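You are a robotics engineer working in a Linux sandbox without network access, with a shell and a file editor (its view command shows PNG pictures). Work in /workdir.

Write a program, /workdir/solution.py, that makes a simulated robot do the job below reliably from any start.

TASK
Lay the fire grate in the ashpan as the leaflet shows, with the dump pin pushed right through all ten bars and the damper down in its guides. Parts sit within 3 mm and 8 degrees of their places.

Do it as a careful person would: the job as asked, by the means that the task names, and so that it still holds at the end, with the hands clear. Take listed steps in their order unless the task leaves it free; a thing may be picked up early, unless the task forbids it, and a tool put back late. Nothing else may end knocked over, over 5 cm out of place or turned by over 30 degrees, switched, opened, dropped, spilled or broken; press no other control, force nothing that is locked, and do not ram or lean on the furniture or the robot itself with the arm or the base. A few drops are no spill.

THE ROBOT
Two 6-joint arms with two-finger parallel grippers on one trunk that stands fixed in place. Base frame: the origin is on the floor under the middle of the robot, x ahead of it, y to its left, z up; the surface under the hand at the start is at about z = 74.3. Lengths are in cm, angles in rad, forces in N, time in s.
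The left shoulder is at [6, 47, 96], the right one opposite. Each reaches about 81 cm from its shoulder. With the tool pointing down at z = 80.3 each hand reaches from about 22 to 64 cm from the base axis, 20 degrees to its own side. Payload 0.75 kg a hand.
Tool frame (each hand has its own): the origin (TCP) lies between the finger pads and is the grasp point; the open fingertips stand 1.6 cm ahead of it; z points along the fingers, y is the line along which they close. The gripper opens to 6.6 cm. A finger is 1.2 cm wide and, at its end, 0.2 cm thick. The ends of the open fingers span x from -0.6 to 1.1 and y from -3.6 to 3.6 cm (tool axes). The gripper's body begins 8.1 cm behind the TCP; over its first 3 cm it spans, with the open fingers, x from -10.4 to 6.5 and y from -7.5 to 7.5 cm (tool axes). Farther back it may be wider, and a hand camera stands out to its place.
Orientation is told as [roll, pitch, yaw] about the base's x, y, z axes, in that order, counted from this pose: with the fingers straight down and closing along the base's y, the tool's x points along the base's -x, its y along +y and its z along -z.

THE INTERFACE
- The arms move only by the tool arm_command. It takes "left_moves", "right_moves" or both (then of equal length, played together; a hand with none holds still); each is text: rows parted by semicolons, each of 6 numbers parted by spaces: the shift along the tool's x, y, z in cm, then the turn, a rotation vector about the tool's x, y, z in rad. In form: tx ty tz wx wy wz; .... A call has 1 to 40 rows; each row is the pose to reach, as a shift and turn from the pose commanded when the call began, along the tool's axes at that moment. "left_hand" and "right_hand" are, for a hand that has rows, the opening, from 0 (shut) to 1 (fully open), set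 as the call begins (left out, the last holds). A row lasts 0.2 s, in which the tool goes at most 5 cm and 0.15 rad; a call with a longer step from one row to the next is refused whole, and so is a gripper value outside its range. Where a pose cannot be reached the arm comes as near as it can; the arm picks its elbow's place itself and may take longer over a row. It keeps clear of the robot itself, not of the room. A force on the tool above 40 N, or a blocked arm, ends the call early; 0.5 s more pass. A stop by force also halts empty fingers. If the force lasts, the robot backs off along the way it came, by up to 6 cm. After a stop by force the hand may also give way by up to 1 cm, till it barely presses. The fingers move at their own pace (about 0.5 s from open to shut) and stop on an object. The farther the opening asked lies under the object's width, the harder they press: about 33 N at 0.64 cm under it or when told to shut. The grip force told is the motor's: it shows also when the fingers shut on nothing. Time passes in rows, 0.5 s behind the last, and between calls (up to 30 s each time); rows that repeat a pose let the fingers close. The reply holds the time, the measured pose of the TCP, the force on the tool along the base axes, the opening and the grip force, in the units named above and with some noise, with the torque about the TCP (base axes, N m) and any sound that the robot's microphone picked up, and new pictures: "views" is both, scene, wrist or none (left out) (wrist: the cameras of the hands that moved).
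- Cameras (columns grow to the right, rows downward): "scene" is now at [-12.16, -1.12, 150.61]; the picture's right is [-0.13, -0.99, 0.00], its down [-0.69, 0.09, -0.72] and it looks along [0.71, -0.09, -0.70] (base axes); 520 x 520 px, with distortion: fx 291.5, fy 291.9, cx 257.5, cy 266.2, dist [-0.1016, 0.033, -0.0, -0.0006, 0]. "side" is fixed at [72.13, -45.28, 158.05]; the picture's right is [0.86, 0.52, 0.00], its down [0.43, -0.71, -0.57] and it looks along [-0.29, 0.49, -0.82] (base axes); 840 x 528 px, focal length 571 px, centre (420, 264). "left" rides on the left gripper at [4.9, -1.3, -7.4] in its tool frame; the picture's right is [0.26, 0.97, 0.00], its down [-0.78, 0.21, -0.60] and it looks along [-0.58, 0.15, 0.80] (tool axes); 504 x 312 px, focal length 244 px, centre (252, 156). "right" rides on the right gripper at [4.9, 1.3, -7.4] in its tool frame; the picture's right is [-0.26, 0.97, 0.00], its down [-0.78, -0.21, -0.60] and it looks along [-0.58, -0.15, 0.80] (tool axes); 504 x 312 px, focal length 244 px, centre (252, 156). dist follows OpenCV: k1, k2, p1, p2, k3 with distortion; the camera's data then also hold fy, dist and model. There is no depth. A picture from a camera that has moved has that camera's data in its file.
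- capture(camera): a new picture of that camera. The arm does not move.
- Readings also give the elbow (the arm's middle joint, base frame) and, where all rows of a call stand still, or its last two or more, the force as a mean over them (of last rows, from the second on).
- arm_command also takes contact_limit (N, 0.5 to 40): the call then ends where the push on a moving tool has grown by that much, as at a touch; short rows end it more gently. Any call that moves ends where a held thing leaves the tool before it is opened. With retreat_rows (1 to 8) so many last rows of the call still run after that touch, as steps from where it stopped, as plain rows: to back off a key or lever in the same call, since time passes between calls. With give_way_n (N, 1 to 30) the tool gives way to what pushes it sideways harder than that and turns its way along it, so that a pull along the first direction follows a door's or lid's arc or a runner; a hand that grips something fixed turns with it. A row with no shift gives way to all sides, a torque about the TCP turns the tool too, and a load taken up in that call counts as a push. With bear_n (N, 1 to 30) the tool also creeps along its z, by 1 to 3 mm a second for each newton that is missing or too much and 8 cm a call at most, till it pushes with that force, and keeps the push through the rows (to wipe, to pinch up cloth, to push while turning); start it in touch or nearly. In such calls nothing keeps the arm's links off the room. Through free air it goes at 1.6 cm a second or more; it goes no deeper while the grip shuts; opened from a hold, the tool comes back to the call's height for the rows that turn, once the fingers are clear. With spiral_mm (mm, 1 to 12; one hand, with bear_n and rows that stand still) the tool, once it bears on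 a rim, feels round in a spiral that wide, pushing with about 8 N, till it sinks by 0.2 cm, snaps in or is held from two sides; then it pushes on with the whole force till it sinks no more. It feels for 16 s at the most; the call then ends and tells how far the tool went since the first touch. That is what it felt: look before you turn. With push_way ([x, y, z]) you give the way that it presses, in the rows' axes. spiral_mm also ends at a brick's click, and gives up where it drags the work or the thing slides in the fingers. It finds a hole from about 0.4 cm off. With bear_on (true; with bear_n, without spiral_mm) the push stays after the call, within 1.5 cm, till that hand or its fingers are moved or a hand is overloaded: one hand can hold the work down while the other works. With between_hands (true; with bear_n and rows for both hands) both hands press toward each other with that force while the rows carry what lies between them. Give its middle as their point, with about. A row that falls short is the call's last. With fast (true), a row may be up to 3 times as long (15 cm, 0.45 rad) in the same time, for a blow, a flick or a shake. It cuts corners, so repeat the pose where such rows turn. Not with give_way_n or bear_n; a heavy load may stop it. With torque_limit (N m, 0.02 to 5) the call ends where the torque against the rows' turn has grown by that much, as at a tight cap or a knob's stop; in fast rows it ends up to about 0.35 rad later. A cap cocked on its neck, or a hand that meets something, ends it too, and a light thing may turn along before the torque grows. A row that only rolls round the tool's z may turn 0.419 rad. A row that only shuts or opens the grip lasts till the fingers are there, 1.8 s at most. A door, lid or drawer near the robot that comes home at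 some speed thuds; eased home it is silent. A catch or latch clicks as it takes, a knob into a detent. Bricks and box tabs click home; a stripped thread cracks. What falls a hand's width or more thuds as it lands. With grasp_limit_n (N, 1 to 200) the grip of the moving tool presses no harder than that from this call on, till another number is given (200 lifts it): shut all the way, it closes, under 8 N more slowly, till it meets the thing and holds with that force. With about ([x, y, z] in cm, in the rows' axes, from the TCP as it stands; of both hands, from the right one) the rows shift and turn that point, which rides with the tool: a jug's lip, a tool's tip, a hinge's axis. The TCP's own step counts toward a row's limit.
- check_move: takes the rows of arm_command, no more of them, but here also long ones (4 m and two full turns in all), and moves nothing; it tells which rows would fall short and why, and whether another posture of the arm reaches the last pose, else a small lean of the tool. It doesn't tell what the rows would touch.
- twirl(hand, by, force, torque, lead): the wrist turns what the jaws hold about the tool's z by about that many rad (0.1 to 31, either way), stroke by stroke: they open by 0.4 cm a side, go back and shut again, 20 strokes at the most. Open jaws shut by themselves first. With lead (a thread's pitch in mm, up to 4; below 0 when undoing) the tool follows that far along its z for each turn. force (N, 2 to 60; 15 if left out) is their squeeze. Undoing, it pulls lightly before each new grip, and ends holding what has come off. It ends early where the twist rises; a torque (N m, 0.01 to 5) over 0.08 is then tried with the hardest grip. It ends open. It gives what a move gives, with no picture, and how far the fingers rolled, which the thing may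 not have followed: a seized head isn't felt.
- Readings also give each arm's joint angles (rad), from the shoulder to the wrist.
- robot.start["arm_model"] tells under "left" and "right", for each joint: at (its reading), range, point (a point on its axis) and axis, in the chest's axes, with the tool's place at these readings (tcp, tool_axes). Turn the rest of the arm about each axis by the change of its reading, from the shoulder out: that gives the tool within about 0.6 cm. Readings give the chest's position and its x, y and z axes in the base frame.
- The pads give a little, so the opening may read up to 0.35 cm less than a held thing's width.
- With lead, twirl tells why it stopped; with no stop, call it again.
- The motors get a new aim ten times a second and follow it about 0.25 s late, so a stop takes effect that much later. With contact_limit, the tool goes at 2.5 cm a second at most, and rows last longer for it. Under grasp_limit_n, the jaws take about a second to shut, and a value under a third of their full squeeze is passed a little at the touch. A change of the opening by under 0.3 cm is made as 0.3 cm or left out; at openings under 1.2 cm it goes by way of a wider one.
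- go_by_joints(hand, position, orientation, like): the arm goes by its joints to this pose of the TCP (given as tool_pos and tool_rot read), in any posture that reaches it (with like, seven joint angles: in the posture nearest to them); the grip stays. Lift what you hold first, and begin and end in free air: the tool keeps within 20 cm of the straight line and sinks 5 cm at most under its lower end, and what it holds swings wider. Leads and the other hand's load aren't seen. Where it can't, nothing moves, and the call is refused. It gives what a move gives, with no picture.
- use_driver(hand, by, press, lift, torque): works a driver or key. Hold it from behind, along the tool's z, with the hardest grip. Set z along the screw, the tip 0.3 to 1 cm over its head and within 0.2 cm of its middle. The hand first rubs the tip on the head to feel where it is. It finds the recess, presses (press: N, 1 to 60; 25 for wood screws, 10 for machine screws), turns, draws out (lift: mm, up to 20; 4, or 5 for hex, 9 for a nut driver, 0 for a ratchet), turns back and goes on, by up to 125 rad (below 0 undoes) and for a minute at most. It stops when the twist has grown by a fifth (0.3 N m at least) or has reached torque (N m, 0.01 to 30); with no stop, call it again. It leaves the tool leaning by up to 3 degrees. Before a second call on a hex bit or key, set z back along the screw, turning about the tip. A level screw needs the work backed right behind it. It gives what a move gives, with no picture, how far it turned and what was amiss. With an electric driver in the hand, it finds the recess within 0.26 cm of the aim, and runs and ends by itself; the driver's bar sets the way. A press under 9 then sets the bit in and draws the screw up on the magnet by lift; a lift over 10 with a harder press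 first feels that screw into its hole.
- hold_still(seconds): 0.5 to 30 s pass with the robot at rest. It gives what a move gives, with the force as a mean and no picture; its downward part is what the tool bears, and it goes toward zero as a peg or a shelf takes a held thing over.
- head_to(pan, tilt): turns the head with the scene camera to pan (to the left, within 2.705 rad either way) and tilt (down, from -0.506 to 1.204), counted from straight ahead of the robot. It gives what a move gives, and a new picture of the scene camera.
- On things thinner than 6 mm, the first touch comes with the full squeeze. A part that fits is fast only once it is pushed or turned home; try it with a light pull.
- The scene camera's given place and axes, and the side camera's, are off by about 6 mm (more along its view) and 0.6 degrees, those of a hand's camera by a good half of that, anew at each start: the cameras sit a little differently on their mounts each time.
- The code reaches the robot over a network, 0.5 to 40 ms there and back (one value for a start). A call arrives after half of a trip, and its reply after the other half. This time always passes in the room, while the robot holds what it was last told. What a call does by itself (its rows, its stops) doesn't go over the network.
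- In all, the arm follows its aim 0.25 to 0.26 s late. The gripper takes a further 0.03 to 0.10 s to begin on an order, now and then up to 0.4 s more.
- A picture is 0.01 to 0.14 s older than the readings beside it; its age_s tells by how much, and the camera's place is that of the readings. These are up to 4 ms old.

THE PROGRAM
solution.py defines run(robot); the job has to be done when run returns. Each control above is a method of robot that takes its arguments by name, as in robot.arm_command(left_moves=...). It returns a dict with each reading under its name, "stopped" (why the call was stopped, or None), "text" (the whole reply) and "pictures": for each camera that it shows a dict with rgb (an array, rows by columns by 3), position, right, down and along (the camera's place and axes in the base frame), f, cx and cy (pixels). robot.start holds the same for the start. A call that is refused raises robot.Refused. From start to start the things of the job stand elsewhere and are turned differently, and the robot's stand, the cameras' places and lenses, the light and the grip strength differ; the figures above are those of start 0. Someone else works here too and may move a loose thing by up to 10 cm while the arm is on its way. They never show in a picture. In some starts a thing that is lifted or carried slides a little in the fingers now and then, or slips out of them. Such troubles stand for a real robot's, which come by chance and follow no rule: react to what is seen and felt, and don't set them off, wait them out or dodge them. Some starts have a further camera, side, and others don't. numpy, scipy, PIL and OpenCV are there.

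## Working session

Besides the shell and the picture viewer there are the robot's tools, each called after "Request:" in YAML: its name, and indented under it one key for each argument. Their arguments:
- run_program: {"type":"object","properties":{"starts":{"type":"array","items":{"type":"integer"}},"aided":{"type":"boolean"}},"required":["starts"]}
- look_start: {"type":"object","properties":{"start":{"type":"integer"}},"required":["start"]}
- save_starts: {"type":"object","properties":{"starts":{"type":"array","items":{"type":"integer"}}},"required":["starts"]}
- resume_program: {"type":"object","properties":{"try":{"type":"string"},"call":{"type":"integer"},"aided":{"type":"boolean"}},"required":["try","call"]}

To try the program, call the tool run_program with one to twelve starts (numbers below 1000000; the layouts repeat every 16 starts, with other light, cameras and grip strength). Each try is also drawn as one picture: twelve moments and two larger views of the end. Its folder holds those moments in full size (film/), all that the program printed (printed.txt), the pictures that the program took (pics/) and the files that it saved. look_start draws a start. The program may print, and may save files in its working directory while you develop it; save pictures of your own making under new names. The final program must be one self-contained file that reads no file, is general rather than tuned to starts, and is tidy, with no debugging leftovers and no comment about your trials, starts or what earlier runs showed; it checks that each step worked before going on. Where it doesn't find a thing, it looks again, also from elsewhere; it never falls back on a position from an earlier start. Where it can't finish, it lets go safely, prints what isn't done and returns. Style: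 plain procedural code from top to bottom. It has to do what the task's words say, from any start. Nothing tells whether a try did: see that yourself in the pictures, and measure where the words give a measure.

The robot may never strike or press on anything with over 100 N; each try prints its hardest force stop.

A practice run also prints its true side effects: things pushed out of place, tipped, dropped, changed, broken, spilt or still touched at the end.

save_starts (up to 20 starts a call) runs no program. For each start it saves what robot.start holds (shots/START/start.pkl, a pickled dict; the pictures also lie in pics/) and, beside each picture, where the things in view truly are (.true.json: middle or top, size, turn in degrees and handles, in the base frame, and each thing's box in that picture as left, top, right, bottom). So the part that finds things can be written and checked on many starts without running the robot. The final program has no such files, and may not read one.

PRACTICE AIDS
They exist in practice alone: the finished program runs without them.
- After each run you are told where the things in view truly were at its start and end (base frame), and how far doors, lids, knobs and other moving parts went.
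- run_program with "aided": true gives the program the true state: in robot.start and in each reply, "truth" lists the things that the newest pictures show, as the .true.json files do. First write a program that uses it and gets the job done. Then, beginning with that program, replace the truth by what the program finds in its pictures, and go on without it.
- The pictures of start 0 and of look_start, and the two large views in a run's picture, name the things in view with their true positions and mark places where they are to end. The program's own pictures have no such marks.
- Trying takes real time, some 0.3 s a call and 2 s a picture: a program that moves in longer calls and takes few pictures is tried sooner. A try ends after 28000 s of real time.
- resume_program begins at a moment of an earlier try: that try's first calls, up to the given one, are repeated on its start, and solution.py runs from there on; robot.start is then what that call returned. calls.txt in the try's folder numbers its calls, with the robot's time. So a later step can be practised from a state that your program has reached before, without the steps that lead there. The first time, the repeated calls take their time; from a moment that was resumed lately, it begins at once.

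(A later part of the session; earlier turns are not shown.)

```bash
cd /workdir; cat src/c_arms.py src/e_setup.py
```

```text
# ---------------------------------------------------------------- the arms

FULL_OPENING = 6.6
UPPER_ARM, UPPER_ARM_BEND = np.hypot(30, 6), np.arctan2(6, 30)
FOREARM_LENGTH, HAND_LENGTH = 30.0, 20.0
JOINTS = [0, 1, 3, 4, 5, 6]  # the readings that belong to real joints
FINGERS_DOWN = np.diag([-1.0, 1, -1])

# An arm's errors in the filter: joint offsets, the shoulder's place, the camera's place on the
# wrist, and a small rest that fades as the arm moves on.
BEND, SHOULDER, LENS, REST = (slice(k, k + 6) for k in (0, 6, 12, 18))
REST_SPREAD = spread(0.06, 0.0025)
SCATTER = np.array([0.8, 1.5, 2, 2, 2, 2]) * 1e-3  # how far a joint misses a small step


def forward(arm, joints):
    """The read tool pose in the shoulder's frame, each joint's twist, and the forearm's pose."""
    ways = [arm.side * Z, Y, Y, arm.side * Z, Y, arm.side * Z]
    links = [(0, 0, 0), (6, 0, 30), (0, 0, FOREARM_LENGTH), (0, 0, 0), (0, 0, 0),
             (0, 0, HAND_LENGTH)]
    frame, frames, columns = np.eye(4), [], []
    for angle, way, link in zip(joints, ways, links):
        axis = frame[:3, :3] @ way
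        columns.append(np.r_[np.cross(frame[:3, 3], axis), axis])
        frame = frame @ turned(way * angle) @ pose(link)
        frames.append(frame)
    return frame, np.array(columns).T, frames[2]


def backward(arm, tool):
    """The joint angles for a tool pose in the shoulder's frame, the arm stretched if too far."""
    wrist = tool[:3, 3] - tool[:3, 2] * HAND_LENGTH
    heading = np.arctan2(wrist[1], wrist[0])
    elbow = np.arccos(np.clip((wrist @ wrist - UPPER_ARM ** 2 - FOREARM_LENGTH ** 2)
                              / (2 * UPPER_ARM * FOREARM_LENGTH), -1, 1))
    lean = np.arctan2(np.hypot(*wrist[:2]), wrist[2]) - np.arctan2(
        FOREARM_LENGTH * np.sin(elbow), UPPER_ARM + FOREARM_LENGTH * np.cos(elbow))
    left = (turn(Z * heading) @ turn(Y * (lean + elbow))).T @ tool[:3, :3]
    return np.array([arm.side * heading, lean - UPPER_ARM_BEND, elbow + UPPER_ARM_BEND,
                     arm.side * np.arctan2(left[1, 2], left[0, 2]),
                     np.arccos(np.clip(left[2, 2], -1, 1)),
                     arm.side * np.arctan2(left[2, 1], -left[2, 0])])


def wrist_frames(arm, joints):
    """The arm's shoulder and the frame that carries its camera, as they truly stand."""
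    shoulder = nudged(arm.shoulder, arm.errors[SHOULDER])
    carrier = shoulder @ forward(arm, joints + arm.errors[BEND])[0]
    return shoulder, nudged(carrier, arm.errors[REST])


def camera_pose(arm, joints):
    return wrist_frames(arm, joints)[1] @ nudged(arm.mount, arm.errors[LENS])


def tool_pose(arm, joints=None):
    return camera_pose(arm, arm.joints if joints is None else joints) @ inverse(arm.mount)


def joints_for(arm, tool):
    """The readings at which the tool truly stands at this pose."""
    carrier = tool @ arm.mount @ inverse(nudged(arm.mount, arm.errors[LENS]))
    shoulder = nudged(arm.shoulder, arm.errors[SHOULDER])
    return backward(arm, inverse(shoulder) @ nudged(carrier, -arm.errors[REST])) - arm.errors[BEND]


def error_twists(arm, joints):
    """How each of the arm's errors moves its hand."""
    shoulder, carrier = wrist_frames(arm, joints)
    by_joint = twists(shoulder[:3, 3], shoulder[:3, :3]) @ forward(arm, joints + arm.errors[BEND])[1]
    return np.hstack([by_joint, twists(shoulder[:3, 3]),
                      twists(apply(carrier, arm.mount[:3, 3]), carrier[:3, :3]),
                      twists(carrier[:3, 3])])


def strain(arm, tool):
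    """0 for a comfortable pose, growing toward the arm's limits, inf beyond them."""
    joints = joints_for(arm, tool)
    stretch = np.minimum(joints, joints + arm.errors[BEND])[2] - UPPER_ARM_BEND
    room = (np.minimum(joints - arm.limits[:, 0], arm.limits[:, 1] - joints) * (1, 4, 1, 1, 1, 1)).min()
    if stretch < 0.3 or room < 0.12 or joints[4] < 0.2 or abs(joints[3]) > 2.6:
        return np.inf
    return max(0, 0.72 - stretch) * 6 + max(0, 0.45 - joints[4]) * 3 + max(0, 0.3 - room) * 3


def friction_band(arm):
    """How far each joint's command can change before the joint turns round."""
    reach = np.hypot(*forward(arm, arm.joints)[0][:2, 3])
    return np.array([4, 0.75 * reach, 14, 6, 8, 7]) * 1e-3


def take_readings(job, reply):
    for arm in job.arms:
        axes = Rotation.from_euler("xyz", reply[arm.name + "_tool_rot"]).as_matrix() @ FINGERS_DOWN
        arm.joints = backward(arm, pose(reply[arm.name + "_tool_pos"] - arm.root, axes))
        arm.opening = reply[arm.name + "_opening"]


def reset_command(job, arm):
    """Rows count from the commanded pose, so command one that is known. Needs free air."""
    arm.trail = np.array([-2, -4, -10, -7, -9, -1]) * 1e-3 - friction_band(arm) * (0, 1, 0, 0, 0, 0)
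    arm.command = arm.joints + arm.trail + friction_band(arm) / 2
    aim = forward(arm, arm.command)[0]
    angles = Rotation.from_matrix(aim[:3, :3] @ FINGERS_DOWN).as_euler("xyz")
    try:
        take_readings(job, job.robot.go_by_joints(
            hand=arm.name, position=(aim[:3, 3] + arm.root).tolist(), orientation=angles.tolist(),
            like=np.insert(arm.command, 2, 0).tolist()))
        arm.adrift = False
    except job.robot.Refused:
        arm.adrift = True


def send(job, arm, commands, opening=None):
    """Play commanded joint angles as rows. Gives why the call was cut short, or None."""
    origin, rows = inverse(forward(arm, arm.command)[0]), []
    for last, command in zip([arm.command] + commands, commands):
        count = rows_for(0.8 * between(forward(arm, last)[0], forward(arm, command)[0]), 3.0)
        rows += [between(np.eye(4), origin @ forward(arm, joints)[0])
                 for joints in np.linspace(last, command, count + 1)[1:]]
    order = {arm.name + "_moves": "; ".join(" ".join(f"{v:.5f}" for v in row) for row in rows)}
    if opening is not None:
        order[arm.name + "_hand"] = float(np.clip(opening / FULL_OPENING, 0, 1))
    before = tool_pose(arm)
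    reply = job.robot.arm_command(**order)
    take_readings(job, reply)
    fade_rest(job, arm, between(before, tool_pose(arm)))
    stop = reply["stopped"] or next((key for key in reply if "out of reach" in key), None)
    arm.command = commands[-1]
    for each in job.arms if stop else ():
        each.command, each.adrift = each.joints + each.trail + friction_band(each) / 2, True
    return stop


def follow(job, arm, path, opening=None):
    """Bring the readings along a path of joint angles, one a row. False if the arm was stopped.

    Friction holds a joint back, so its command has to lead it: by arm.trail while its angle
    falls, and by the friction band more while it grows. Every move measures that anew. In a
    stretched arm friction alone can read as the force limit, so there the move goes on. After
    any other stop the arm stays halted until it is freed.
    """
    stops = 0
    while len(path) and not arm.halted:
        start, band = arm.joints, friction_band(arm)
        lead, last, way = arm.command - start, start, np.zeros(6)
        commands = []
        for joints in path[:20]:
            going = np.abs(joints - last) > SCATTER * 0.7
            way = np.where(going, np.sign(joints - last), way)
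            last = np.where(going, joints, last)
            commands.append(last + np.where(way == 0, lead, arm.trail + band * (way > 0)))
        stop = send(job, arm, commands + commands[-1:] * 2, opening)
        if stop:
            stops += 1
            arm.halted = "force" not in stop or arm.joints[2] > 1.4 or stops > 8
            path = path[np.linalg.norm(path[:20] - arm.joints, axis=1).argmin():]
            continue
        lead, band = arm.command - arm.joints, friction_band(arm)
        went = (arm.joints - start) * np.sign(last - start) > 3e-3
        slid = np.where(went & (way != 0), lead - band * (way > 0), arm.trail)
        arm.trail, path = np.clip(slid, lead - band, lead), path[20:]
    return not arm.halted


def rows_for(step, pace):
    """How many rows a nudge takes, at about pace cm a row."""
    return int(np.ceil(max(np.linalg.norm(step[:3]) / pace, np.linalg.norm(step[3:]) / 0.1, 1)))


def glide(job, arm, goal, pace=0.5, opening=None):
    """Move the tool straight to the goal."""
    start = tool_pose(arm)
    step = between(start, goal)
    count = rows_for(step, pace)
    path = [joints_for(arm, nudged(start, step * (k + 1) / count)) for k in range(count)]
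    return follow(job, arm, path, opening)


def miss(arm, goal, point=TIP):
    """The nudge, about a point of the tool's frame, that the tool still lacks."""
    return between(tool_pose(arm) @ pose(point), goal @ pose(point))


def settle(job, arm, goal, frame, tolerance, tries=6):
    """Creep until a frame that rides on the tool stands at the goal, within tolerances along the
    goal's axes. Each step uses only the joints that will gain more than they scatter."""
    scale = np.kron(np.eye(2), goal[:3, :3].T) / np.array(tolerance)[:, None]
    for left in range(tries, -1, -1):
        here = tool_pose(arm) @ frame
        lack = scale @ between(here, goal)
        if np.abs(lack).max() < 1 or not left:
            break
        effect = scale @ twists(-here[:3, 3]) @ error_twists(arm, arm.joints)[:, BEND]
        ahead = arm.command - arm.joints - arm.trail
        best = np.inf, None
        for used in list(product((0, 1), repeat=6))[1:]:
            some = effect * used
            step = np.linalg.solve(some.T @ some + 400 * np.eye(6), some.T @ lack)
            slack = np.where(step > 0, friction_band(arm) - ahead, ahead).clip(0)
            scatter = SCATTER + slack * (0.2, 0.08, 0.25, 0.25, 0.3, 0.25)
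            left_over = np.sum((lack - some @ step) ** 2) + np.sum((some * scatter) ** 2)
            best = min(best, (left_over, step), key=lambda pair: pair[0])
        count = int(np.ceil(np.abs(best[1]).max() / 0.03))
        if not follow(job, arm, [arm.joints + best[1] * (k + 1) / count for k in range(count)]):
            return False
    return np.abs(lack).max() < 1.5


def set_opening(job, arm, opening):
    for _ in range(3):
        if not send(job, arm, [arm.command] * 4, opening):
            break


# ---------------------------------------------------------------- setting up

# Where the board's holders would keep each kind of part. The cameras check every one.
HOLDERS = dict(pan=[pose()], bearer=[pose((12.5, y, 1.9)) for y in (-13.5, 13.5)],
               bar=[pose((0, y, 1.2)) for y in BAR_HOLDERS], pin=[pose((-12.6, 13.5, 1.7))],
               damper=[pose((-11.55, -15, 2.2), turn(-0.035 * Y))])
BOARD_TOP = 75.5


def new_job(robot):
    job = Record(robot=robot, arms=[], things=[], dice=np.random.default_rng(0),
                 errors=np.zeros(138), covariance=np.zeros((138, 138)))
    for number, (name, side) in enumerate((("right", 1), ("left", -1))):
        model, slot = robot.start["arm_model"][name], slice(24 * number, 24 * number + 24)
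        root = np.array(robot.start["chest position"]) + model["point"][1]
        job.arms.append(Record(name=name, side=side, root=root, slot=slot, errors=job.errors[slot],
                               shoulder=pose(root - (46, 0, BOARD_TOP)),
                               limits=np.array(model["range"], float)[JOINTS], halted=False))
        job.covariance[slot, slot] = block_diag(
            np.diag([0.012, 0.008, 0.008, 0.035, 0.025, 0.06]) ** 2, spread(0.5, 0.005),
            spread(0.15, 0.005), REST_SPREAD)
    take_readings(job, robot.start)
    for arm in job.arms:
        told = view_of(robot.start["pictures"][arm.name]).told
        arm.mount = inverse(pose(arm.root) @ forward(arm, arm.joints)[0]) @ told
    for kind, places in HOLDERS.items():
        for place in places:
            first = 48 + 6 * len(job.things)
            thing = Record(name=f"{kind} {len(job.things)}", kind=kind, shape=SHAPES[kind],
                           slot=slice(first, first + 6), errors=job.errors[first:first + 6],
                           shown=0, share=0, failures=0, missing=False)
            job.things.append(thing)
            set_place(job, thing, place, None, spread(0.06, 0.006))
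    job.pan = job.things[0]
    return job


def find_board(picture):
    """The board's pose in the base frame: where the most bare wood fills its outline."""
    xs, ys = np.arange(10, 100, 0.5), np.arange(-60, 60, 0.5)
    points = np.stack([*np.meshgrid(xs, ys, indexing="ij"), np.full((len(xs), len(ys)), BOARD_TOP)], 2)
    axes = np.array([picture["right"], picture["down"], picture["along"]])
    lens = np.array([[picture["f"], 0, picture["cx"] - 0.5],
                     [0, picture.get("fy", picture["f"]), picture["cy"] - 0.5], [0, 0, 1]])
    pixels = cv2.projectPoints((points.reshape(-1, 3) - picture["position"]) @ axes.T, 0 * X, 0 * X,
                               lens, np.array(picture.get("dist", np.zeros(5)), float))[0]
    plan = cv2.remap(picture["rgb"], pixels.reshape(len(xs), len(ys), 2).astype(np.float32), None,
                     cv2.INTER_LINEAR).astype(np.float32) + 8
    red, green, blue = plan.transpose(2, 0, 1)
    wood = np.float32((red > 1.15 * blue) & (red < 2.2 * blue) & (green > 0.76 * red)
                      & (green < 1.02 * red) & (red > 70))
    best = (0, None)
    grid = np.stack(np.meshgrid(*[np.arange(-38, 38.1, 0.5)] * 2, indexing="ij"), 2)
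    for yaw in np.arange(-0.6, 0.61, 0.02):
        outside = (np.abs(grid @ turn(Z * yaw)[:2, :2]) - (16, 27)).max(2)
        rim = np.float32(np.clip(-outside, -0.5, 0.5) * (np.abs(outside) < 3))
        score = cv2.filter2D(wood, -1, rim / rim.clip(0).sum(), borderType=cv2.BORDER_CONSTANT)
        row, column = np.unravel_index(score.argmax(), score.shape)
        if score.max() > best[0]:
            best = score.max(), pose((xs[row], ys[column], BOARD_TOP), turn(Z * yaw))
    return best[1] if best[0] > 0.35 else None


def place_kit(job, board):
    """Tell the arms' places in the kit's frame. What is wrong in the board's pose moves both."""
    moves = np.zeros((len(job.errors), 6))
    for arm in job.arms:
        arm.shoulder = inverse(board) @ pose(arm.root)
        moves[arm.slot][SHOULDER] = twists(-arm.shoulder[:3, 3])
    job.covariance += moves @ np.diag([1.2, 1.0, 0.3, 0.002, 0.002, 0.015]) ** 2 @ moves.T
    job.board = board
    job.board_drift = moves @ np.diag([0.012, 0.012, 0, 0, 0, 0.0004]) ** 2 @ moves.T
```

```bash
cd /workdir; cat src/d_vision.py
```

```text
# ---------------------------------------------------------------- seeing


def slopes_of(rgb):
    """A picture's colour slopes along its columns and rows, at three blurs."""
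    rgb, slopes = rgb.astype(np.float32), {}
    for blur in (0.7, 1.5, 3.0):
        smooth = cv2.GaussianBlur(rgb, (0, 0), blur)
        light = cv2.GaussianBlur(rgb.mean(2), (0, 0), blur + 2)[..., None] + 15
        gain = np.float32(np.hypot(blur, 1) * 2.5 / 8) / light
        slopes[blur] = cv2.Sobel(smooth, -1, 1, 0) * gain, cv2.Sobel(smooth, -1, 0, 1) * gain
    return slopes


def view_of(picture):
    axes = np.array([picture["right"], picture["down"], picture["along"]]).T
    return Record(rgb=picture["rgb"], slopes=slopes_of(picture["rgb"]), focal=picture["f"],
                  centre=np.array([picture["cx"], picture["cy"]]) - 0.5,
                  size=np.array(picture["rgb"].shape[1::-1]),
                  told=pose(picture["position"], Rotation.from_matrix(axes).as_matrix()))


def project(view, points):
    return view.centre + view.focal * points[..., :2] / np.maximum(points[..., 2:], 1e-3)


def rays_through(view, pixels):
    return np.c_[(pixels - view.centre) / view.focal, np.ones(len(pixels))]


def cast(view, bodies, pixels):
    """What the pixels show of bodies (shape, pose in the camera): depth, body, stuff, normal."""
    rays = rays_through(view, pixels)
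    depth, normal = np.full(len(rays), 1e3), np.zeros((len(rays), 3))
    owner, stuff = np.full(len(rays), -1), np.full(len(rays), STUFF["unknown"])
    for number, (shape, place) in enumerate(bodies):
        corners = apply(place, shape.corners)
        low, high = project(view, corners).min(1), project(view, corners).max(1)
        cut = corners[..., 2].min(1) < 0.3
        low[cut], high[cut] = -1e4, 1e4
        shown = np.nonzero((corners[..., 2].max(1) > 0.3) & (high > -9).all(1)
                           & (low < view.size + 9).all(1))[0]
        u, v = pixels[:, :1], pixels[:, 1:]
        ray, which = np.nonzero((u > low[shown, 0]) & (u < high[shown, 0])
                                & (v > low[shown, 1]) & (v < high[shown, 1]))
        which = shown[which]
        normals = shape.planes[..., :3] @ place[:3, :3].T
        offsets = shape.planes[..., 3] - normals @ place[:3, 3]
        facing = np.einsum("ijk,ik->ij", normals[which], rays[ray])
        far = -offsets[which] / np.where(np.abs(facing) < 1e-9, 1e-9, facing)
        entries = np.where(facing < 0, far, -1e9)
        entry = entries.max(1)
        hit = np.nonzero((entry < np.where(facing < 0, 1e9, far).min(1)) & (entry > 0.3)
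                         & (entry < depth[ray]))[0]
        hit = hit[np.argsort(-entry[hit])]
        depth[ray[hit]], owner[ray[hit]] = entry[hit], number
        stuff[ray[hit]] = shape.stuff[which[hit]]
        normal[ray[hit]] = normals[which[hit], entries[hit].argmax(1)]
    return depth, owner, stuff, normal


def edge_points(view, shape, place, spacing):
    """Points (camera frame) on the edges that face the camera, and their normals in the picture."""
    a, b = apply(place, shape.edges[:, 0]), apply(place, shape.edges[:, 1])
    faces = np.einsum("ijk,ik->ij", shape.edges[:, 2:] @ place[:3, :3].T, a)
    keep = (faces.min(1) < 0) & (np.maximum(a[:, 2], b[:, 2]) > 2)
    a, b = a[keep], b[keep]
    for near, far in ((a, b), (b, a)):
        cut = near[:, 2] < 2
        near[cut] += (far - near)[cut] * ((2 - near[cut, 2]) / (far - near)[cut, 2])[:, None]
    run = project(view, b) - project(view, a)
    length = np.linalg.norm(run, axis=1)
    counts = np.where(length > 3, np.clip(np.round(length / spacing), 1, 600), 0).astype(int)
    edge = np.repeat(np.arange(len(a)), counts)
    share = (np.arange(len(edge)) - np.repeat(np.cumsum(counts) - counts, counts) + 0.5) / counts[edge]
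    share = share * a[edge, 2] / (share * a[edge, 2] + (1 - share) * b[edge, 2])
    points = a[edge] + (b - a)[edge] * share[:, None]
    inside = ((project(view, points) > 2) & (project(view, points) < view.size - 3)).all(1)
    return points[inside], unit(run)[edge[inside]] @ np.array([[0, 1], [-1, 0]])


def outline(view, camera, bodies, wanted, spacing=5.0):
    """Samples of the wanted bodies' visible edges, with the contrast that each should show.
    It is left open (0) between faces of like brightness, and at faces that mirror: grazing ones,
    and bright steel near the hand."""
    bodies = [(shape, inverse(camera) @ place) for shape, place in bodies]
    found = [edge_points(view, *bodies[number], spacing) for number in wanted]
    owner = np.repeat(wanted, [len(points) for points, _ in found])
    points, across = (np.vstack(part) for part in zip(*found))
    pixels = project(view, points)
    probes = np.vstack([pixels + across * step for step in (-0.05, 0.05, -1.2, 1.2, -3.5, 3.5)])
    depth, _, stuff, normal = (a.reshape(6, len(pixels), *a.shape[1:])
                               for a in cast(view, bodies, probes))
    lit = np.clip(normal @ camera[2, :3], 0, 1)[..., None] ** 1.5
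    colour = PALETTE[stuff, 0] * lit + PALETTE[stuff, 1] * (1 - lit)
    close, contrast = (2 * (colour[k + 1] - colour[k])
                       / (colour[k + 1] + colour[k]).mean(1, keepdims=True) for k in (0, 2))
    step = np.abs(depth[0] - depth[1]) > 0.3
    crease = ~step & (stuff[0] == stuff[1])
    hidden = (depth[:2].min(0) < points[:, 2] - 0.08) | (
        (stuff == STUFF["robot"]) & (depth < points[:, 2] + 1)).any(0)
    mirrors = (np.abs((normal[2:4] * unit(points)).sum(2)) < 0.2) | (
        (stuff[2:4] == STUFF["bearer"]) & (depth[2:4] < 14))
    plain = ~(mirrors | (stuff[2:4] == STUFF["unknown"])).any(0)
    sure = ((contrast * close).sum(1) > 0.03) & plain & (
        (np.abs(contrast.mean(1)) > np.where(crease, 0.3, 0.54)) | (np.ptp(contrast, axis=1) > 0.6))
    alone = (np.abs(colour[:2] - colour[2:4]).max((0, 2)) < 10) & (
        step | (np.linalg.norm(close, axis=1) > 0.2))
    keep = ~hidden & (sure | alone)
    return Record(view=view, camera=camera, owner=owner[keep], points=points[keep],
                  pixels=pixels[keep], across=across[keep], sides=stuff[2:, keep],
                  contrast=(unit(contrast) * sure[:, None])[keep])


def pixel_motion(marks):
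    """How the samples' pixels move with a twist of the samples in the kit's frame."""
    x, y, z = marks.points.T
    by_shift = marks.view.focal * np.array([[1 / z, 0 * z, -x / z ** 2], [0 * z, 1 / z, -y / z ** 2]])
    by_shift = by_shift.transpose(2, 0, 1) @ marks.camera[:3, :3].T
    by_turn = np.cross(apply(marks.camera, marks.points)[:, None], by_shift)
    return np.concatenate([by_shift, by_turn], 2)


def edge_motion(marks):
    """How far each sample moves across its edge with a twist."""
    return np.einsum("ij,ijk->ik", marks.across, pixel_motion(marks))


def rise_at(view, blur, pixels, across, contrast, method=cv2.INTER_LINEAR):
    """How well the picture shows each sample's edge, at each of its trial pixels."""
    du, dv = (cv2.remap(image, pixels.astype(np.float32), None, method) for image in view.slopes[blur])
    slope = du * np.float32(across[:, None, :1]) + dv * np.float32(across[:, None, 1:])
    rise, either = (slope @ np.float32(contrast[..., None]))[..., 0], ~contrast.any(1)
    rise[either] = 0.8 * np.sqrt(np.einsum("ijk,ijk->ij", slope[either], slope[either])) - 0.08
    return rise


def find_edges(marks, reach):
    """For each sample the offset of the best edge of its contrast, and that edge's weight."""
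    steps = np.arange(-reach - 1, reach + 1.01, 0.5)
    rise = rise_at(marks.view, 0.7, marks.pixels[:, None] + marks.across[:, None] * steps[:, None],
                   marks.across, marks.contrast, cv2.INTER_CUBIC)
    before, here, after = rise[:, :-2], rise[:, 1:-1], rise[:, 2:]
    weight = np.where((here >= before) & (here > after) & (here > 0.08),
                      here / (np.abs(here) + 0.3), 0)
    best = np.arange(len(rise)), (weight * np.exp(-0.5 * (steps[1:-1] / reach) ** 2)).argmax(1)
    bow = np.minimum((before - 2 * here + after)[best], -1e-6)
    offset = steps[1:-1][best[1]] + 0.25 * (before - after)[best] / bow
    return np.where(weight[best] > 0, offset, 0), weight[best]


def best_twist(job, outlines, covariance):
    """Try many twists of the outlines' samples, narrowing in on the one that lays them on edges."""
    def score_of(tries, blur):
        score = -0.004 * (tries ** 2).sum(1)
        for marks, some, motion in zip(outlines, chosen, motions):
            rise = rise_at(marks.view, blur, marks.pixels[some, None] + tries @ motion.transpose(0, 2, 1),
                           marks.across[some], marks.contrast[some])
            score = score + (rise / (np.abs(rise) + 0.3)).sum(0) / total
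        return score

    root = np.linalg.cholesky(covariance + 1e-10 * np.eye(6))
    chosen = [job.dice.permutation(len(marks.pixels))[:300 // len(outlines)] for marks in outlines]
    motions = [pixel_motion(marks)[some] @ root for marks, some in zip(outlines, chosen)]
    total = sum(map(len, chosen))
    sway = sum(np.einsum("ijk,ijl->kl", motion, motion) for motion in motions) / total
    rounds = [(3.0, 1500), (3.0, 700)] * int(np.trace(sway) > 30) + [(1.5, 600), (1.5, 400), (1.5, 300)]
    tries = job.dice.normal(size=(rounds[0][1], 6))
    for number, (blur, count) in enumerate(rounds):
        tries[-1] = 0
        best = tries[np.argsort(-score_of(tries, blur))[:20]]
        step = blur * (1.2 if number < len(rounds) - 2 else 0.6)
        narrow = np.linalg.inv(np.linalg.cholesky(2 * sway / step ** 2 + 6 * np.eye(6)))
        parents = best[(job.dice.random(count) ** 2 * 20).astype(int)]
        tries = np.vstack([best, parents + job.dice.normal(size=(count, 6)) @ narrow])
    return root @ best[0]


def finger_outline(view, arm):
    bodies = finger_bodies(inverse(arm.mount), view.opening)
    points, across = map(np.vstack, zip(*(edge_points(view, *body, 4.0) for body in bodies)))
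    pixels = project(view, points)
    left, right = (cast(view, bodies, pixels + across * step)[1] for step in (-1.5, 1.5))
    keep = ((left < 0) != (right < 0)) & (apply(arm.mount, points)[:, 2] > -3)
    return Record(view=view, camera=arm.mount, points=points[keep], pixels=pixels[keep],
                  across=(across * np.where(left < 0, -1, 1)[:, None])[keep],
                  contrast=unit(np.ones((keep.sum(), 3))))


def calibrate_mount(job, arm, views):
    """Find the camera's true place on the hand from the outlines of the open fingers."""
    told = arm.mount
    lightest = Record(**vars(views[0]))
    lightest.slopes = slopes_of(np.max([view.rgb for view in views], 0))
    for shift in (0.45, 0.25, 0.1):
        about = twists(arm.mount[:3, 3], arm.mount[:3, :3])
        twist = best_twist(job, [finger_outline(lightest, arm)],
                           about @ spread((shift, shift, 2 * shift), 0.002) @ about.T)
        arm.mount = nudged(arm.mount, -twists(-arm.mount[:3, 3]) @ twist)
    for reach in (8, 6, 3, 3):
        firmness = np.linalg.inv(spread(0.5, 0.006))
        pull = firmness @ between(arm.mount, told)
        for view in views:
            marks = finger_outline(view, arm)
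            offset, found = find_edges(marks, reach)
            effect = -edge_motion(marks) @ twists(arm.mount[:3, 3])
            weight = 0.05 * found / (1 + (3 * offset / reach) ** 2)
            firmness = firmness + effect.T @ (effect * weight[:, None])
            pull = pull + effect.T @ (weight * offset)
        arm.mount = nudged(arm.mount, np.linalg.solve(firmness, pull))
    offset, found = find_edges(finger_outline(lightest, arm), 3)
    return np.mean((found > 0) & (np.abs(offset) < 2))


# ---------------------------------------------------------------- keeping track

SEEN = 0.5  # the share of a part's edges that must show where they are expected
IN_HAND_DRIFT = spread((0.03, 0.008, 0.03), (0.003, 0.008, 0.003))


def carrier_pose(job, thing):
    """The pose of what the part is told relative to: a hand, the pan or the board."""
    if thing.on is None:
        return np.eye(4)
    return place_of(job, thing.on) if thing.on is job.pan else tool_pose(thing.on)


def place_of(job, thing):
    return carrier_pose(job, thing) @ nudged(thing.pose, thing.errors)


def set_place(job, thing, place, on, covariance):
    """Begin a part's estimate anew."""
    thing.on, thing.lost, thing.credit = on, False, 0
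    thing.pose, thing.errors[:] = inverse(carrier_pose(job, thing)) @ place, 0
    job.covariance[thing.slot], job.covariance[:, thing.slot] = 0, 0
    loosen(job, thing, covariance)


def loosen(job, thing, covariance):
    """Add doubt along the carrier's axes. A held part turns about the fingertips."""
    about = twists(TIP - thing.pose[:3, 3]) if thing.on in job.arms else np.eye(6)
    job.covariance[thing.slot, thing.slot] += about @ covariance @ about.T


def fade_rest(job, arm, step):
    kept = 0.9 * np.exp(-np.linalg.norm(step * (1, 1, 1, 15, 15, 15)) / 10)
    slot = slice(arm.slot.start + REST.start, arm.slot.stop)
    job.errors[slot] *= kept
    job.covariance[slot] *= kept
    job.covariance[:, slot] *= kept
    job.covariance[slot, slot] += REST_SPREAD * (1 - kept ** 2)


def state_twists(job, item):
    """How each number in the filter moves an arm's hand or a part."""
    result = np.zeros((6, len(job.errors)))
    if item in job.arms:
        result[:, item.slot] = error_twists(item, item.joints)
        return result
    if item.on is not None:
        result = state_twists(job, item.on)
    result[:, item.slot] = twists(place_of(job, item)[:3, 3], carrier_pose(job, item)[:3, :3])
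    return result


def finger_bodies(tool, opening):
    return [(FINGERS[side], tool @ pose(Y * side * opening / 2)) for side in BOTH]


def hand_bodies(arm, tool, opening):
    return finger_bodies(tool, opening) + [(HANDS[arm.side], tool)]


def arm_bodies(arm, joints=None):
    joints = arm.joints if joints is None else joints
    forearm = wrist_frames(arm, joints)[0] @ forward(arm, joints + arm.errors[BEND])[2]
    return hand_bodies(arm, tool_pose(arm, joints), arm.opening) + [(FOREARM, forearm)]


def other(job, arm):
    return job.arms[arm is job.arms[0]]


def scene_bodies(job, arm, things):
    """The board, the given parts, and what else may hide them or lie behind them."""
    return ([(SHAPES["board"], np.eye(4))] + [(t.shape, place_of(job, t)) for t in things]
            + [(GROUND, np.eye(4))] + finger_bodies(tool_pose(arm), arm.opening)
            + arm_bodies(other(job, arm)))


def snap(job, arm):
    view = view_of(job.robot.capture(camera=arm.name)["pictures"][arm.name])
    view.arm, view.joints, view.opening, view.taken = arm, arm.joints, arm.opening, False
    return view


def expected_outline(job, view, things, group, spacing):
    """The outline of a group of the parts (0: the board) as the filter expects it in a view."""
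    return outline(view, camera_pose(view.arm, view.arm.joints), scene_bodies(job, view.arm, things),
                   group, spacing)


def pull_in(job, views, things, group, moves, covariance):
    """Shift the estimates so that the group's outlines lie on edges. A far shift is taken only
    if the outlines then lie clearly better than after a near one."""
    def outlines():
        found = [expected_outline(job, view, things, group, 4.0) for view in views]
        return [marks for marks in found if len(marks.pixels)]

    def agreement(twist):
        job.errors[:] = start + gain @ twist
        edges = [find_edges(marks, 2) for marks in outlines()]
        met = sum(np.sum((found > 0) & (np.abs(offset) < 1.3)) for offset, found in edges)
        return met / (5 + sum(len(found) for _, found in edges))

    start, expected = job.errors.copy(), outlines()
    if sum(len(marks.pixels) for marks in expected) < 20:
        return
    uncertain = moves @ covariance @ moves.T + 1e-10 * np.eye(6)
    gain = covariance @ moves.T @ np.linalg.inv(uncertain)
    twist, motion = best_twist(job, expected, uncertain), np.vstack(list(map(edge_motion, expected)))
    if np.mean((motion @ twist) ** 2) > 4:
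        near = best_twist(job, expected, np.linalg.inv(np.linalg.inv(uncertain)
                                                       + 4 * motion.T @ motion / len(motion)))
        if agreement(twist) < agreement(near) + 0.06:
            twist = near
    job.errors[:] = start + gain @ twist


def fit_edges(job, views, things, trusted, expected):
    """Refine all estimates on the trusted outlines. Gives the new covariance, and for each view
    and body how many samples were to show and how many did."""
    prior, bodies = np.linalg.inv(job.covariance), len(things) + 1
    for reach in (4, 3, 2):
        moves = np.array([np.zeros((6, len(job.errors)))] + [state_twists(job, t) for t in things])
        rows = [(np.zeros((0, len(job.errors))), np.zeros(0), np.zeros(0), np.zeros(0, int))]
        for number, view in enumerate(views):
            marks = view.marks = expected_outline(job, view, things, range(bodies), 5.0)
            if len(marks.pixels):
                relative = (moves - state_twists(job, view.arm))[marks.owner]
                rows.append((np.einsum("ik,ikn->in", edge_motion(marks), relative),
                             *find_edges(marks, reach), number * bodies + marks.owner))
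        effect, offset, found, owner = map(np.concatenate, zip(*rows))
        step = np.zeros(len(job.errors))
        for _ in range(4):
            astray = 3.5 * (offset - effect @ step) / reach
            weight = 0.3 * found * trusted.flat[owner] / (1 + astray ** 2)
            firmness = prior + effect.T @ (effect * weight[:, None])
            pull = effect.T @ (weight * offset) + prior @ (expected - job.errors)
            step = np.linalg.solve(firmness, pull)
        job.errors += step
    met = (found > 0) & (np.abs(offset - effect @ step) < 1.3)
    for number, view in enumerate(views): view.met = met[owner // bodies == number]
    return np.linalg.inv(firmness), *(np.bincount(owner, counted, trusted.size).reshape(-1, bodies)
                                      for counted in (None, met))


def absorb(job, views):
    """Update the filter from hand cameras' pictures that were taken as the arms now stand, and
    note how well each part showed."""
    expected, things = job.errors.copy(), [t for t in job.things if not t.lost]
    job.covariance += job.board_drift
    for thing in job.things:
        thing.shown = thing.share = 0
        loosen(job, thing, IN_HAND_DRIFT if thing.on in job.arms else spread(0.008, 0.0008))
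    sway = [np.trace(job.covariance[t.slot, t.slot] * (1, 1, 1, 36, 36, 36)) ** 0.5 for t in things]
    loose = [t for t, amount in zip(things, sway) if amount > 0.15 or t.on in job.arms]
    firm = [0] + [k + 1 for k, t in enumerate(things) if t not in loose and t.on not in loose]
    for view in views:
        pull_in(job, [view], things, firm, -state_twists(job, view.arm), 2 * job.covariance)
    for thing in loose:
        own = np.zeros(len(job.errors))
        own[thing.slot] = 1
        group = [k + 1 for k, t in enumerate(things) if t is thing or t.on is thing]
        pull_in(job, views, things, group, state_twists(job, thing) * own,
                2 * job.covariance * np.outer(own, own))
    trusted = np.ones((len(views), len(things) + 1), bool)
    covariance, shown, met = fit_edges(job, views, things, trusted, expected)
    trusted = met >= SEEN * shown
    taken = (met * trusted).sum(1) >= np.maximum(25, 0.35 * shown.sum(1))
    if not (trusted.all() and taken.all()):
        covariance = fit_edges(job, views, things, trusted & taken[:, None], expected)[0]
    job.covariance = (covariance + covariance.T) / 2
    for number, thing in enumerate(things, 1):
        thing.shown = shown[:, number].sum()
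        thing.share = met[:, number].sum() / max(thing.shown, 1)
        thing.credit = min(thing.credit + (met - SEEN * shown)[taken, number].sum(), 30)
    for view, good in zip(views, taken):
        arm, view.taken = view.arm, good
        view.camera = camera_pose(arm, arm.joints)
        view.robot = finger_bodies(tool_pose(arm), arm.opening) + arm_bodies(other(job, arm))
```

```bash
cd /workdir; cat src/f_clear.py src/fb_find.py
```

```text
# ---------------------------------------------------------------- keeping clear

CARRIED = spread((0.3, 0.01, 0.3), (0.005, 0.05, 0.005))  # how a part may slide between the pads


def distance_to(shape, points, reach):
    """The points' least distance from the shape (below 0 inside it), or reach if that is less."""
    margin = max(reach, 0)
    points = points[(np.abs(points - shape.middle) < shape.half + margin).all(1)]
    point, which = np.nonzero(((points[:, None] > shape.low - margin)
                               & (points[:, None] < shape.high + margin)).all(2))
    planes = shape.planes[which]
    beyond = np.einsum("ijk,ik->ij", planes[..., :3], points[point]) + planes[..., 3]
    return beyond.max(1).min(initial=reach)


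def gap(these, those, reach):
    """The least distance between two lists of bodies, or reach if that is less."""
    def bounds(bodies):
        return (np.array([apply(place, shape.middle) for shape, place in bodies]),
                np.array([np.abs(place[:3, :3]) @ shape.half for shape, place in bodies]))

    (here, this_half), (there, that_half) = bounds(these), bounds(those)
    apart = (np.abs(here[:, None] - there) - this_half[:, None] - that_half).max(2)
    for i, j in np.argwhere(apart < reach):
        (this, this_place), (that, that_place) = these[i], those[j]
        relative = inverse(that_place) @ this_place
        reach = distance_to(that, apply(relative, this.dots), reach)
        reach = distance_to(this, apply(inverse(relative), that.dots), reach)
    return reach


def obstacles(job, without=None):
    """Everything that stands still, but for one part."""
    return ([(shape, np.eye(4)) for shape in (SHAPES["board"], GROUND, SURROUNDINGS)]
            + [(STAND, inverse(job.board))]
            + [(t.shape, place_of(job, t)) for t in job.things
               if not t.lost and t is not without and t.on not in job.arms])


def in_hand(thing):
    return nudged(thing.pose, thing.errors)


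def load_of(job, arm):
    return next((thing for thing in job.things if thing.on is arm), None)


def laden_bodies(job, arm, joints):
    load = load_of(job, arm)
    return arm_bodies(arm, joints) + (
        [(load.shape, tool_pose(arm, joints) @ in_hand(load))] if load else [])


def joint_path(arm, stops):
    """Rows of at most about 2.5 cm and 0.1 rad through these joint angles."""
    path = []
    for start, end in zip(stops, stops[1:]):
        poses = [forward(arm, joints)[0] for joints in np.linspace(start, end, 7)]
        count = max(rows_for(6 * between(a, b), 2.5) for a, b in zip(poses, poses[1:]))
        path += list(np.linspace(start, end, count + 1)[1:]) if (start != end).any() else []
    return path


def lifted(joints, angle):
    """The arm swung up at its shoulder, the hand's lean kept as far as the wrist allows."""
    return joints + angle * np.array([0, -1, 0, 0, np.cos(joints[3]) * (joints[4] < 1.7), 0])


def departures(start, end):
    """The ways to set out. In a stretched arm the friction of shoulder and elbow, turning against
    each other, reads as the force limit. So it had better swing up first and bend after."""
    bend = min(end[2], 0.9) - start[2]
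    if bend < 0.05:
        return [[start]]
    up = lifted(start, 0.6 * bend)
    return [[start, up, up + bend * np.array([0, 0.05, 1, 0, -np.cos(up[3]), 0])], [start]]


def route(job, arm, end):
    """A clear path to these joint angles, over the top if need be, or None."""
    start, partner = arm.joints, other(job, arm)
    around = obstacles(job) + laden_bodies(job, partner, partner.joints)
    rooms = [0.7 * max(gap(laden_bodies(job, arm, joints), around, 2), 0.1) - 0.25
             for joints in (start, end)]

    def clear(joints):
        need = min(margin, *(room + 4 * np.linalg.norm(joints - stop)
                             for room, stop in zip(rooms, (start, end))))
        return gap(laden_bodies(job, arm, joints), around, need) >= need

    swings = sorted(product((0, 0.04, 0.09, 0.16, 0.28), repeat=2), key=sum)
    for first, margin in product(departures(start, end), (2.0, 1.0)):
        ways = [[lifted(first[-1], up), lifted(end, down)] for up, down in swings]
        ways += [[lifted(first[-1], up), (start + end + bulge * parked(arm)) / (2 + bulge),
                  lifted(end, up)] for bulge in (1, 3, 20) for up in (0, 0.09, 0.2)]
        for stops in ways:
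            path = joint_path(arm, [*first, *stops, end])
            if all(map(clear, path[2::3])) and all(map(clear, path)):
                return path
    return None


def parked(arm):
    return backward(arm, pose((21, 7 * arm.side, 6), FINGERS_DOWN))


def go_to(job, arm, end, opening=None):
    """Travel to these joint angles. False if there is no way or the arm was stopped."""
    partner = other(job, arm)
    arm.opening = opening or arm.opening
    path = route(job, arm, end)
    crowded = gap(laden_bodies(job, arm, end), arm_bodies(partner), 2) < 2
    if (path is None or crowded) and not load_of(job, partner):
        follow(job, partner, route(job, partner, parked(partner)) or [])
        path = route(job, arm, end)
    arrived = path is not None and follow(job, arm, path, opening)
    if load_of(job, arm):
        loosen(job, load_of(job, arm), CARRIED)
    return arrived


def travel(job, arm, goal, opening=None):
    return go_to(job, arm, joints_for(arm, goal), opening)


def park(job, arm):
    return np.abs(arm.joints - parked(arm)).max() < 0.1 or go_to(job, arm, parked(arm))


def vantage(job, arm, target, wish, distance, around, room=2.5):
    """A clear pose from which the hand's camera sees the target, looking about along wish."""
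    sight = unit(TIP + 0.5 * X - arm.mount[:3, 3])
    choices = []
    for yaw, pitch, roll in product(np.arange(-12, 12) * np.pi / 12, np.arange(-2, 5) * 0.25,
                                    (-0.5, -0.25, 0, 0.25, 0.5)):
        axes = turn(Z * yaw) @ turn(-Y * pitch) @ turn(X * roll) @ FINGERS_DOWN
        astray = np.linalg.norm(axes @ sight - unit(np.array(wish, float)))
        if astray < 0.9:
            tool = pose(target - axes @ (sight * distance + arm.mount[:3, 3]), axes)
            cost = 3 * astray + 0.5 * abs(roll) + 0.2 * abs(yaw) + strain(arm, tool)
            choices.append((cost, len(choices), tool))
    for cost, _, tool in sorted(choices):
        if cost < np.inf and gap(hand_bodies(arm, tool, FULL_OPENING), around, room) >= room:
            return tool
    return None


def look_at(job, arm, target, wish, distance, around=(), room=2.5):
    """Bring the open hand's camera to see the target. Gives the picture, or None."""
    partner = other(job, arm)
    around = [*around, *obstacles(job), *laden_bodies(job, partner, partner.joints)]
    tool = vantage(job, arm, np.array(target, float), wish, distance, around, room)
    if tool is None or not travel(job, arm, tool, FULL_OPENING):
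        return None
    return snap(job, arm)
# ---------------------------------------------------------------- finding a part anew

WAYS = 12  # the directions that lines in a picture are sorted into
FLIPS = [turned(axis * np.pi) for axis in (0 * X, X, Y, Z)]


def way_of(run):
    return np.arctan2(run[..., 1], run[..., 0]) * (WAYS / np.pi)


def pixel_index(view, pixels):
    """The rows and columns of these pixels, and which of them lie in the picture."""
    whole = np.clip(pixels + 0.5, 0, view.size - 1).astype(int)
    return whole[..., 1], whole[..., 0], ((pixels > 1) & (pixels < view.size - 2)).all(-1)


def line_distances(view, pixels, runs):
    """For each direction, every pixel's distance from those of the points that run that way."""
    maps = np.full((WAYS, *view.size[::-1]), 255, np.uint8)
    rows, columns, _ = pixel_index(view, pixels)
    for step in (0, 1):
        maps[np.floor(way_of(runs) + step).astype(int) % WAYS, rows, columns] = 0
    return np.array([cv2.distanceTransform(one, cv2.DIST_L2, 5) for one in maps]).clip(0, 30)


def find_novel_lines(view, known):
    """Note in the view how deep the known bodies lie, and the lines that they don't explain."""
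    bodies = [(shape, inverse(view.camera) @ place) for shape, place in known + view.robot]
    grid = np.mgrid[1:view.size[1]:3, 1:view.size[0]:3][::-1].transpose(1, 2, 0)
    depth, _, stuff, _ = cast(view, bodies, grid.reshape(-1, 2))
    depth = np.where(stuff == STUFF["robot"], depth - 1, depth).reshape(grid.shape[:2])
    view.depth = cv2.resize(depth, tuple(view.size), interpolation=cv2.INTER_NEAREST)
    points, across = map(np.vstack, zip(*(edge_points(view, *body, 2.0) for body in bodies)))
    shown = cast(view, bodies, project(view, points))[0] > points[:, 2] - 0.3
    view.explained = line_distances(view, project(view, points[shown]), across[shown, ::-1] * (1, -1)) < 2
    tones = np.uint8(np.sqrt(view.rgb / 255) * 255)
    found = [cv2.createLineSegmentDetector(cv2.LSD_REFINE_STD, 0.8, 0.6, 1.3).detect(tone)[0]
             for tone in cv2.split(tones)]
    view.lines, pixels, runs = [], [np.zeros((1, 2))], [np.ones((1, 2))]
    for start, end in np.vstack([lines.reshape(-1, 2, 2) for lines in found if lines is not None]):
        along = np.linspace(start, end, int(np.linalg.norm(end - start)) + 2)
        rows, columns, _ = pixel_index(view, along)
        novel = ~view.explained[int(np.round(way_of(end - start))) % WAYS, rows, columns]
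        pixels.append(along[novel])
        runs.append(np.tile(end - start, (novel.sum(), 1)))
        if novel.sum() > 18:
            view.lines.append(along[novel][[0, -1]])
    view.novel = np.uint8(8 * line_distances(view, np.vstack(pixels), np.vstack(runs)))


def line_evidence(view, points, runs, blur):
    """What the view says for (up to 0.6) or against (down to -0.4) edges through these points."""
    points, runs = (points - view.camera[:3, 3]) @ view.camera[:3, :3], runs @ view.camera[:3, :3]
    rows, columns, inside = pixel_index(view, project(view, points))
    ways = np.round(way_of(runs * points[..., 2:] - points * runs[..., 2:])).astype(int) % WAYS
    nearness = np.exp(-0.5 * (view.novel[ways, rows, columns] / np.float32(8 * blur)) ** 2)
    in_sight = inside & (points[..., 2] < view.depth[rows, columns] + 0.6)
    return np.where(view.explained[ways, rows, columns], 0.0, nearness - 0.4) * in_sight


def lines_in_space(views, centre, radius, heights, longest):
    """Lift the pictures' novel lines to the heights at which the other pictures show them too."""
    levels = np.arange(*heights, 0.3)
    first, second = np.indices((len(levels),) * 2).reshape(2, -1)
    found = []
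    for view in views:
        for line in view.lines:
            rays, eye = rays_through(view, line) @ view.camera[:3, :3].T, view.camera[:3, 3]
            ends = eye + rays[:, None] * ((levels - eye[2]) / np.minimum(rays[:, 2:], -0.01))[..., None]
            starts, runs = ends[0, first], ends[1, second] - ends[0, first]
            length = np.linalg.norm(runs, axis=1)
            fits = (np.linalg.norm((starts + runs / 2 - centre)[:, :2], axis=1) < radius) & (
                length < longest + 1.5) & (length > 1.8)
            if fits.any():
                starts, runs = starts[fits], runs[fits]
                points = starts[:, None] + runs[:, None] * np.linspace(0.05, 0.95, 8)[:, None]
                score = sum(line_evidence(v, points, runs[:, None], 1.5).mean(1) for v in views)
                best = (score - 0.3 * np.abs(runs[:, 2]) / length[fits]).argmax()
                found.append((score[best] * length[fits][best], starts[best], runs[best]))
    kept = []
    for _, start, run in sorted(found, key=lambda line: -line[0]):
        if len(kept) < 40 and all(np.linalg.norm(np.cross([start - a, start + run - a], unit(b))) > 0.4
                                  or abs((start + run / 2 - a - b / 2) @ unit(b)) > 3 for a, b in kept):
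            kept.append((start, run))
    return kept


def edge_samples(shape, count=110):
    """Points along a shape's outer edges, and beyond the ends of its longest, where none may run."""
    starts, runs = shape.edges[:, 0], shape.edges[:, 1] - shape.edges[:, 0]
    lengths = np.linalg.norm(runs, axis=1)
    along = (np.arange(count) + 0.5) / count * lengths.sum()
    edge = np.searchsorted(np.cumsum(lengths), along)
    share = (np.cumsum(lengths)[edge] - along) / lengths[edge]
    long = np.nonzero(lengths > 0.7 * lengths.max())[0]
    long = long[::1 + len(long) // 8]
    beyond = np.r_[-1.5 / lengths[long], 1 + 1.5 / lengths[long]]
    edge, share = np.r_[edge, long, long], np.r_[share, beyond]
    points = starts[edge] + runs[edge] * share[:, None]
    depth = (shape.planes[..., :3] @ points.T + shape.planes[..., 3:]).max(1)
    keep = (depth < 0.01).sum(0) < 2
    weight = np.r_[np.full(count, lengths.sum() / count), np.full(len(beyond), -1.5)]
    return Record(points=points[keep], runs=runs[edge][keep], normals=shape.edges[edge][keep, 2:],
                  weight=weight[keep], long=shape.edges[long, :2])


def line_score(views, samples, places, blur):
    """How well the novel lines bear out each of these poses."""
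    axes, origins = np.float32(places[:, :3, :3]).transpose(0, 2, 1), np.float32(places[:, None, :3, 3])
    points, runs = np.float32(samples.points) @ axes + origins, np.float32(samples.runs) @ axes
    sharp = (samples.normals[:, 0] * samples.normals[:, 1]).sum(1) < 0.4
    score = 0
    for view in views:
        eyes = (axes @ (view.camera[:3, 3] - origins[:, 0])[..., None])[..., 0]
        one, two = (eyes @ normals.T > (normals * samples.points).sum(1)
                    for normals in samples.normals.transpose(1, 0, 2))
        evidence = line_evidence(view, points, runs, blur)
        evidence = np.where(samples.weight < 0, evidence.clip(0), evidence)
        score = score + (evidence * ((one ^ two) + 0.5 * (one & two & sharp))) @ samples.weight
    return score


def frame_along(start, run):
    across = unit(np.cross(run, (0.3, 0.2, 1)))
    return pose(start, np.c_[unit(run), across, np.cross(unit(run), across)])


def likely_poses(job, views, shape, lines):
    """For each line in space the pose that best lays one of the shape's long edges along it."""
    samples, found = edge_samples(shape), []
    rolls = np.array([turned(X * angle) for angle in np.arange(20) * np.pi / 10])
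    for start, run in lines:
        places = np.vstack([
            frame_along(start + run * share, run) @ rolls @ inverse(frame_along(a + (b - a) * share, b - a))
            for edge in samples.long for a, b in (edge, edge[::-1]) for share in (0, 0.5, 1)])
        for blur, size in ((3, 1), (3, 0.7), (2, 0.5), (2, 0.3), (1.5, 0.2), (1.5, 0)):
            score = line_score(views, samples, places, blur)
            parents = np.repeat(places[np.argsort(-score)[:8]], 25, 0)
            steps = job.dice.normal(size=(200, 2, 3)) * size
            steps = steps * [[0.15], [0.03]] + steps[..., :1] * unit(run) * [[0.7], [0.15]]
            steps[::25] = 0
            places = parents.copy()
            places[:, :3, :3] = Rotation.from_rotvec(steps[:, 1]).as_matrix() @ parents[:, :3, :3]
            places[:, :3, 3] += steps[:, 0]
        found.append((score.max(), places[0]))
    kept = []
    for _, place in sorted(found, key=lambda pair: -pair[0]):
        if len(kept) < 6 and all(min(np.linalg.norm(between(place @ flip, one) * (1, 1, 1, 3, 3, 3))
                                     for flip in FLIPS) > 1 for one in kept):
            kept.append(place)
    return kept


def off_colour(view, marks, shape):
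    """For each edge sample, whether the part's face beside it shows a quite different hue."""
    wrong = np.zeros(len(marks.pixels), bool)
    for near, far, step in zip(marks.sides[:2], marks.sides[2:], (-2.3, 2.3)):
        rows, columns, _ = pixel_index(view, marks.pixels + marks.across * step)
        hue = unit(view.rgb[rows, columns] + 5.0) - unit(PALETTE[near, 0])
        wrong |= (near == far) & np.isin(near, shape.stuff) & (np.linalg.norm(hue, axis=1) > 0.25)
    return wrong


def fit_alone(views, shape, place, known):
    """Lay a part's outline on the pictures' edges, and score how well it lies there."""
    for reach in (5, 3, 2, 2):
        firmness, pull, score, shown = np.linalg.inv(spread(0.4, 0.08)), 0, 0, 0
        for view in views:
            marks = outline(view, view.camera, [(shape, place)] + known + view.robot, [0], 3.0)
            if len(marks.pixels):
                offset, found = find_edges(marks, reach)
                effect = edge_motion(marks) @ twists(place[:3, 3])
                weight = 0.3 * found / (1 + (3 * offset / reach) ** 2)
                firmness = firmness + effect.T @ (effect * weight[:, None])
                pull = pull + effect.T @ (weight * offset)
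                rows, columns, _ = pixel_index(view, marks.pixels)
                ways = np.round(way_of(marks.across) + WAYS / 2).astype(int) % WAYS
                fit = (found > 0) * (0.6 + found) / 1.3 * np.exp(-0.5 * (offset / 1.0) ** 2) - 0.45
                fit = np.where(view.explained[ways, rows, columns], fit.clip(None, 0), fit)
                score += fit.sum() - 0.7 * off_colour(view, marks, shape).sum()
                shown += len(fit)
        place = nudged(place, np.linalg.solve(firmness, pull + np.zeros(6)))
    return Record(place=place, score=score, shown=shown)


def best_pose(job, views, thing, centre, heights, guesses):
    """The lost part's likeliest pose round the centre, as these pictures show it, or None.
    It has to touch the things that are known, and not to sink into them."""
    known = [(SHAPES["board"], np.eye(4)), (GROUND, np.eye(4))] + [
        (t.shape, place_of(job, t)) for t in job.things if not t.lost]
    for view in views:
        find_novel_lines(view, known)
    lines = lines_in_space(views, centre, 16, heights, 2 * thing.shape.half.max())
    fits = [fit_alone(views, thing.shape, place, known)
            for place in [*guesses, *likely_poses(job, views, thing.shape, lines)]]
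    fits += [fit_alone(views, thing.shape, fit.place @ flip, known)
             for fit in sorted(fits, key=lambda fit: -fit.score)[:2] for flip in FLIPS[1:]]
    if thing.on in job.arms:
        known = finger_bodies(tool_pose(thing.on), thing.on.opening)
    for fit in fits:
        fit.gap = gap([(thing.shape, fit.place)], known, 1.0)
        fit.score *= np.clip(1.2 - 0.7 * abs(fit.gap), 0, 1) * (abs(fit.gap) < 0.8)
    job.fits = fits
    return max((fit for fit in fits if fit.score > 10), key=lambda fit: fit.score, default=None)


UNKNOWN_ROOM = [(shape_of([box((-20, 20), (-32, 32), (-2, 6.5), "unknown")], 2.0), np.eye(4))]


def views_round(job, target, distance, count):
    """Pictures of a place from several sides, taken by the nearer hand that is free."""
    arm = min((arm for arm in job.arms if not load_of(job, arm)),
              key=lambda arm: np.linalg.norm(arm.shoulder[:3, 3] - target))
    out = unit((target - arm.shoulder[:3, 3]) * (1, 1, 0))
    sideways = np.cross(Z, out)
    wishes = [0.4 * out + 0.7 * sideways, 0.4 * out - 0.7 * sideways, 1.1 * out, -0.2 * out]
    views = []
    for wish in wishes[:count]:
        view = look_at(job, arm, target, wish - Z, distance, UNKNOWN_ROOM)
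        if view:
            absorb(job, [view])
            views.append(view)
    return views


def search(job, thing):
    """Find a lost part, in its hand or near where it was, or else anywhere about the board."""
    last, held = place_of(job, thing), thing.on in job.arms
    others = [np.array([x, y, 1.0]) for x in (-12, 9) for y in (-22, 0, 22)]
    others.sort(key=lambda centre: np.linalg.norm(centre - last[:3, 3]))
    seats = [place_of(job, job.pan) @ seat for seat in SEATS.get(thing.kind, [])]
    guesses = [last] + [place for place in HOLDERS[thing.kind] + seats
                        if np.linalg.norm(between(last, place)[:3]) < 7 and not held]
    for centre in [last[:3, 3]] if held else [last[:3, 3] * (1, 1, 0) + 2 * Z] + others:
        heights = centre[2] + np.array([-8, 8]) if held else (-2, 10)
        views = views_round(job, centre, 27, 4)
        fit = best_pose(job, views, thing, centre, heights, guesses) if len(views) > 1 else None
        if fit:
            views += views_round(job, fit.place[:3, 3], 20, 3)
            fit = best_pose(job, views, thing, fit.place[:3, 3], heights, [fit.place])
        if fit and fit.score > max(50, 0.12 * fit.shown):
            set_place(job, thing, fit.place, thing.on if held else None, spread(0.08, 0.015))
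            return True
    return False
```

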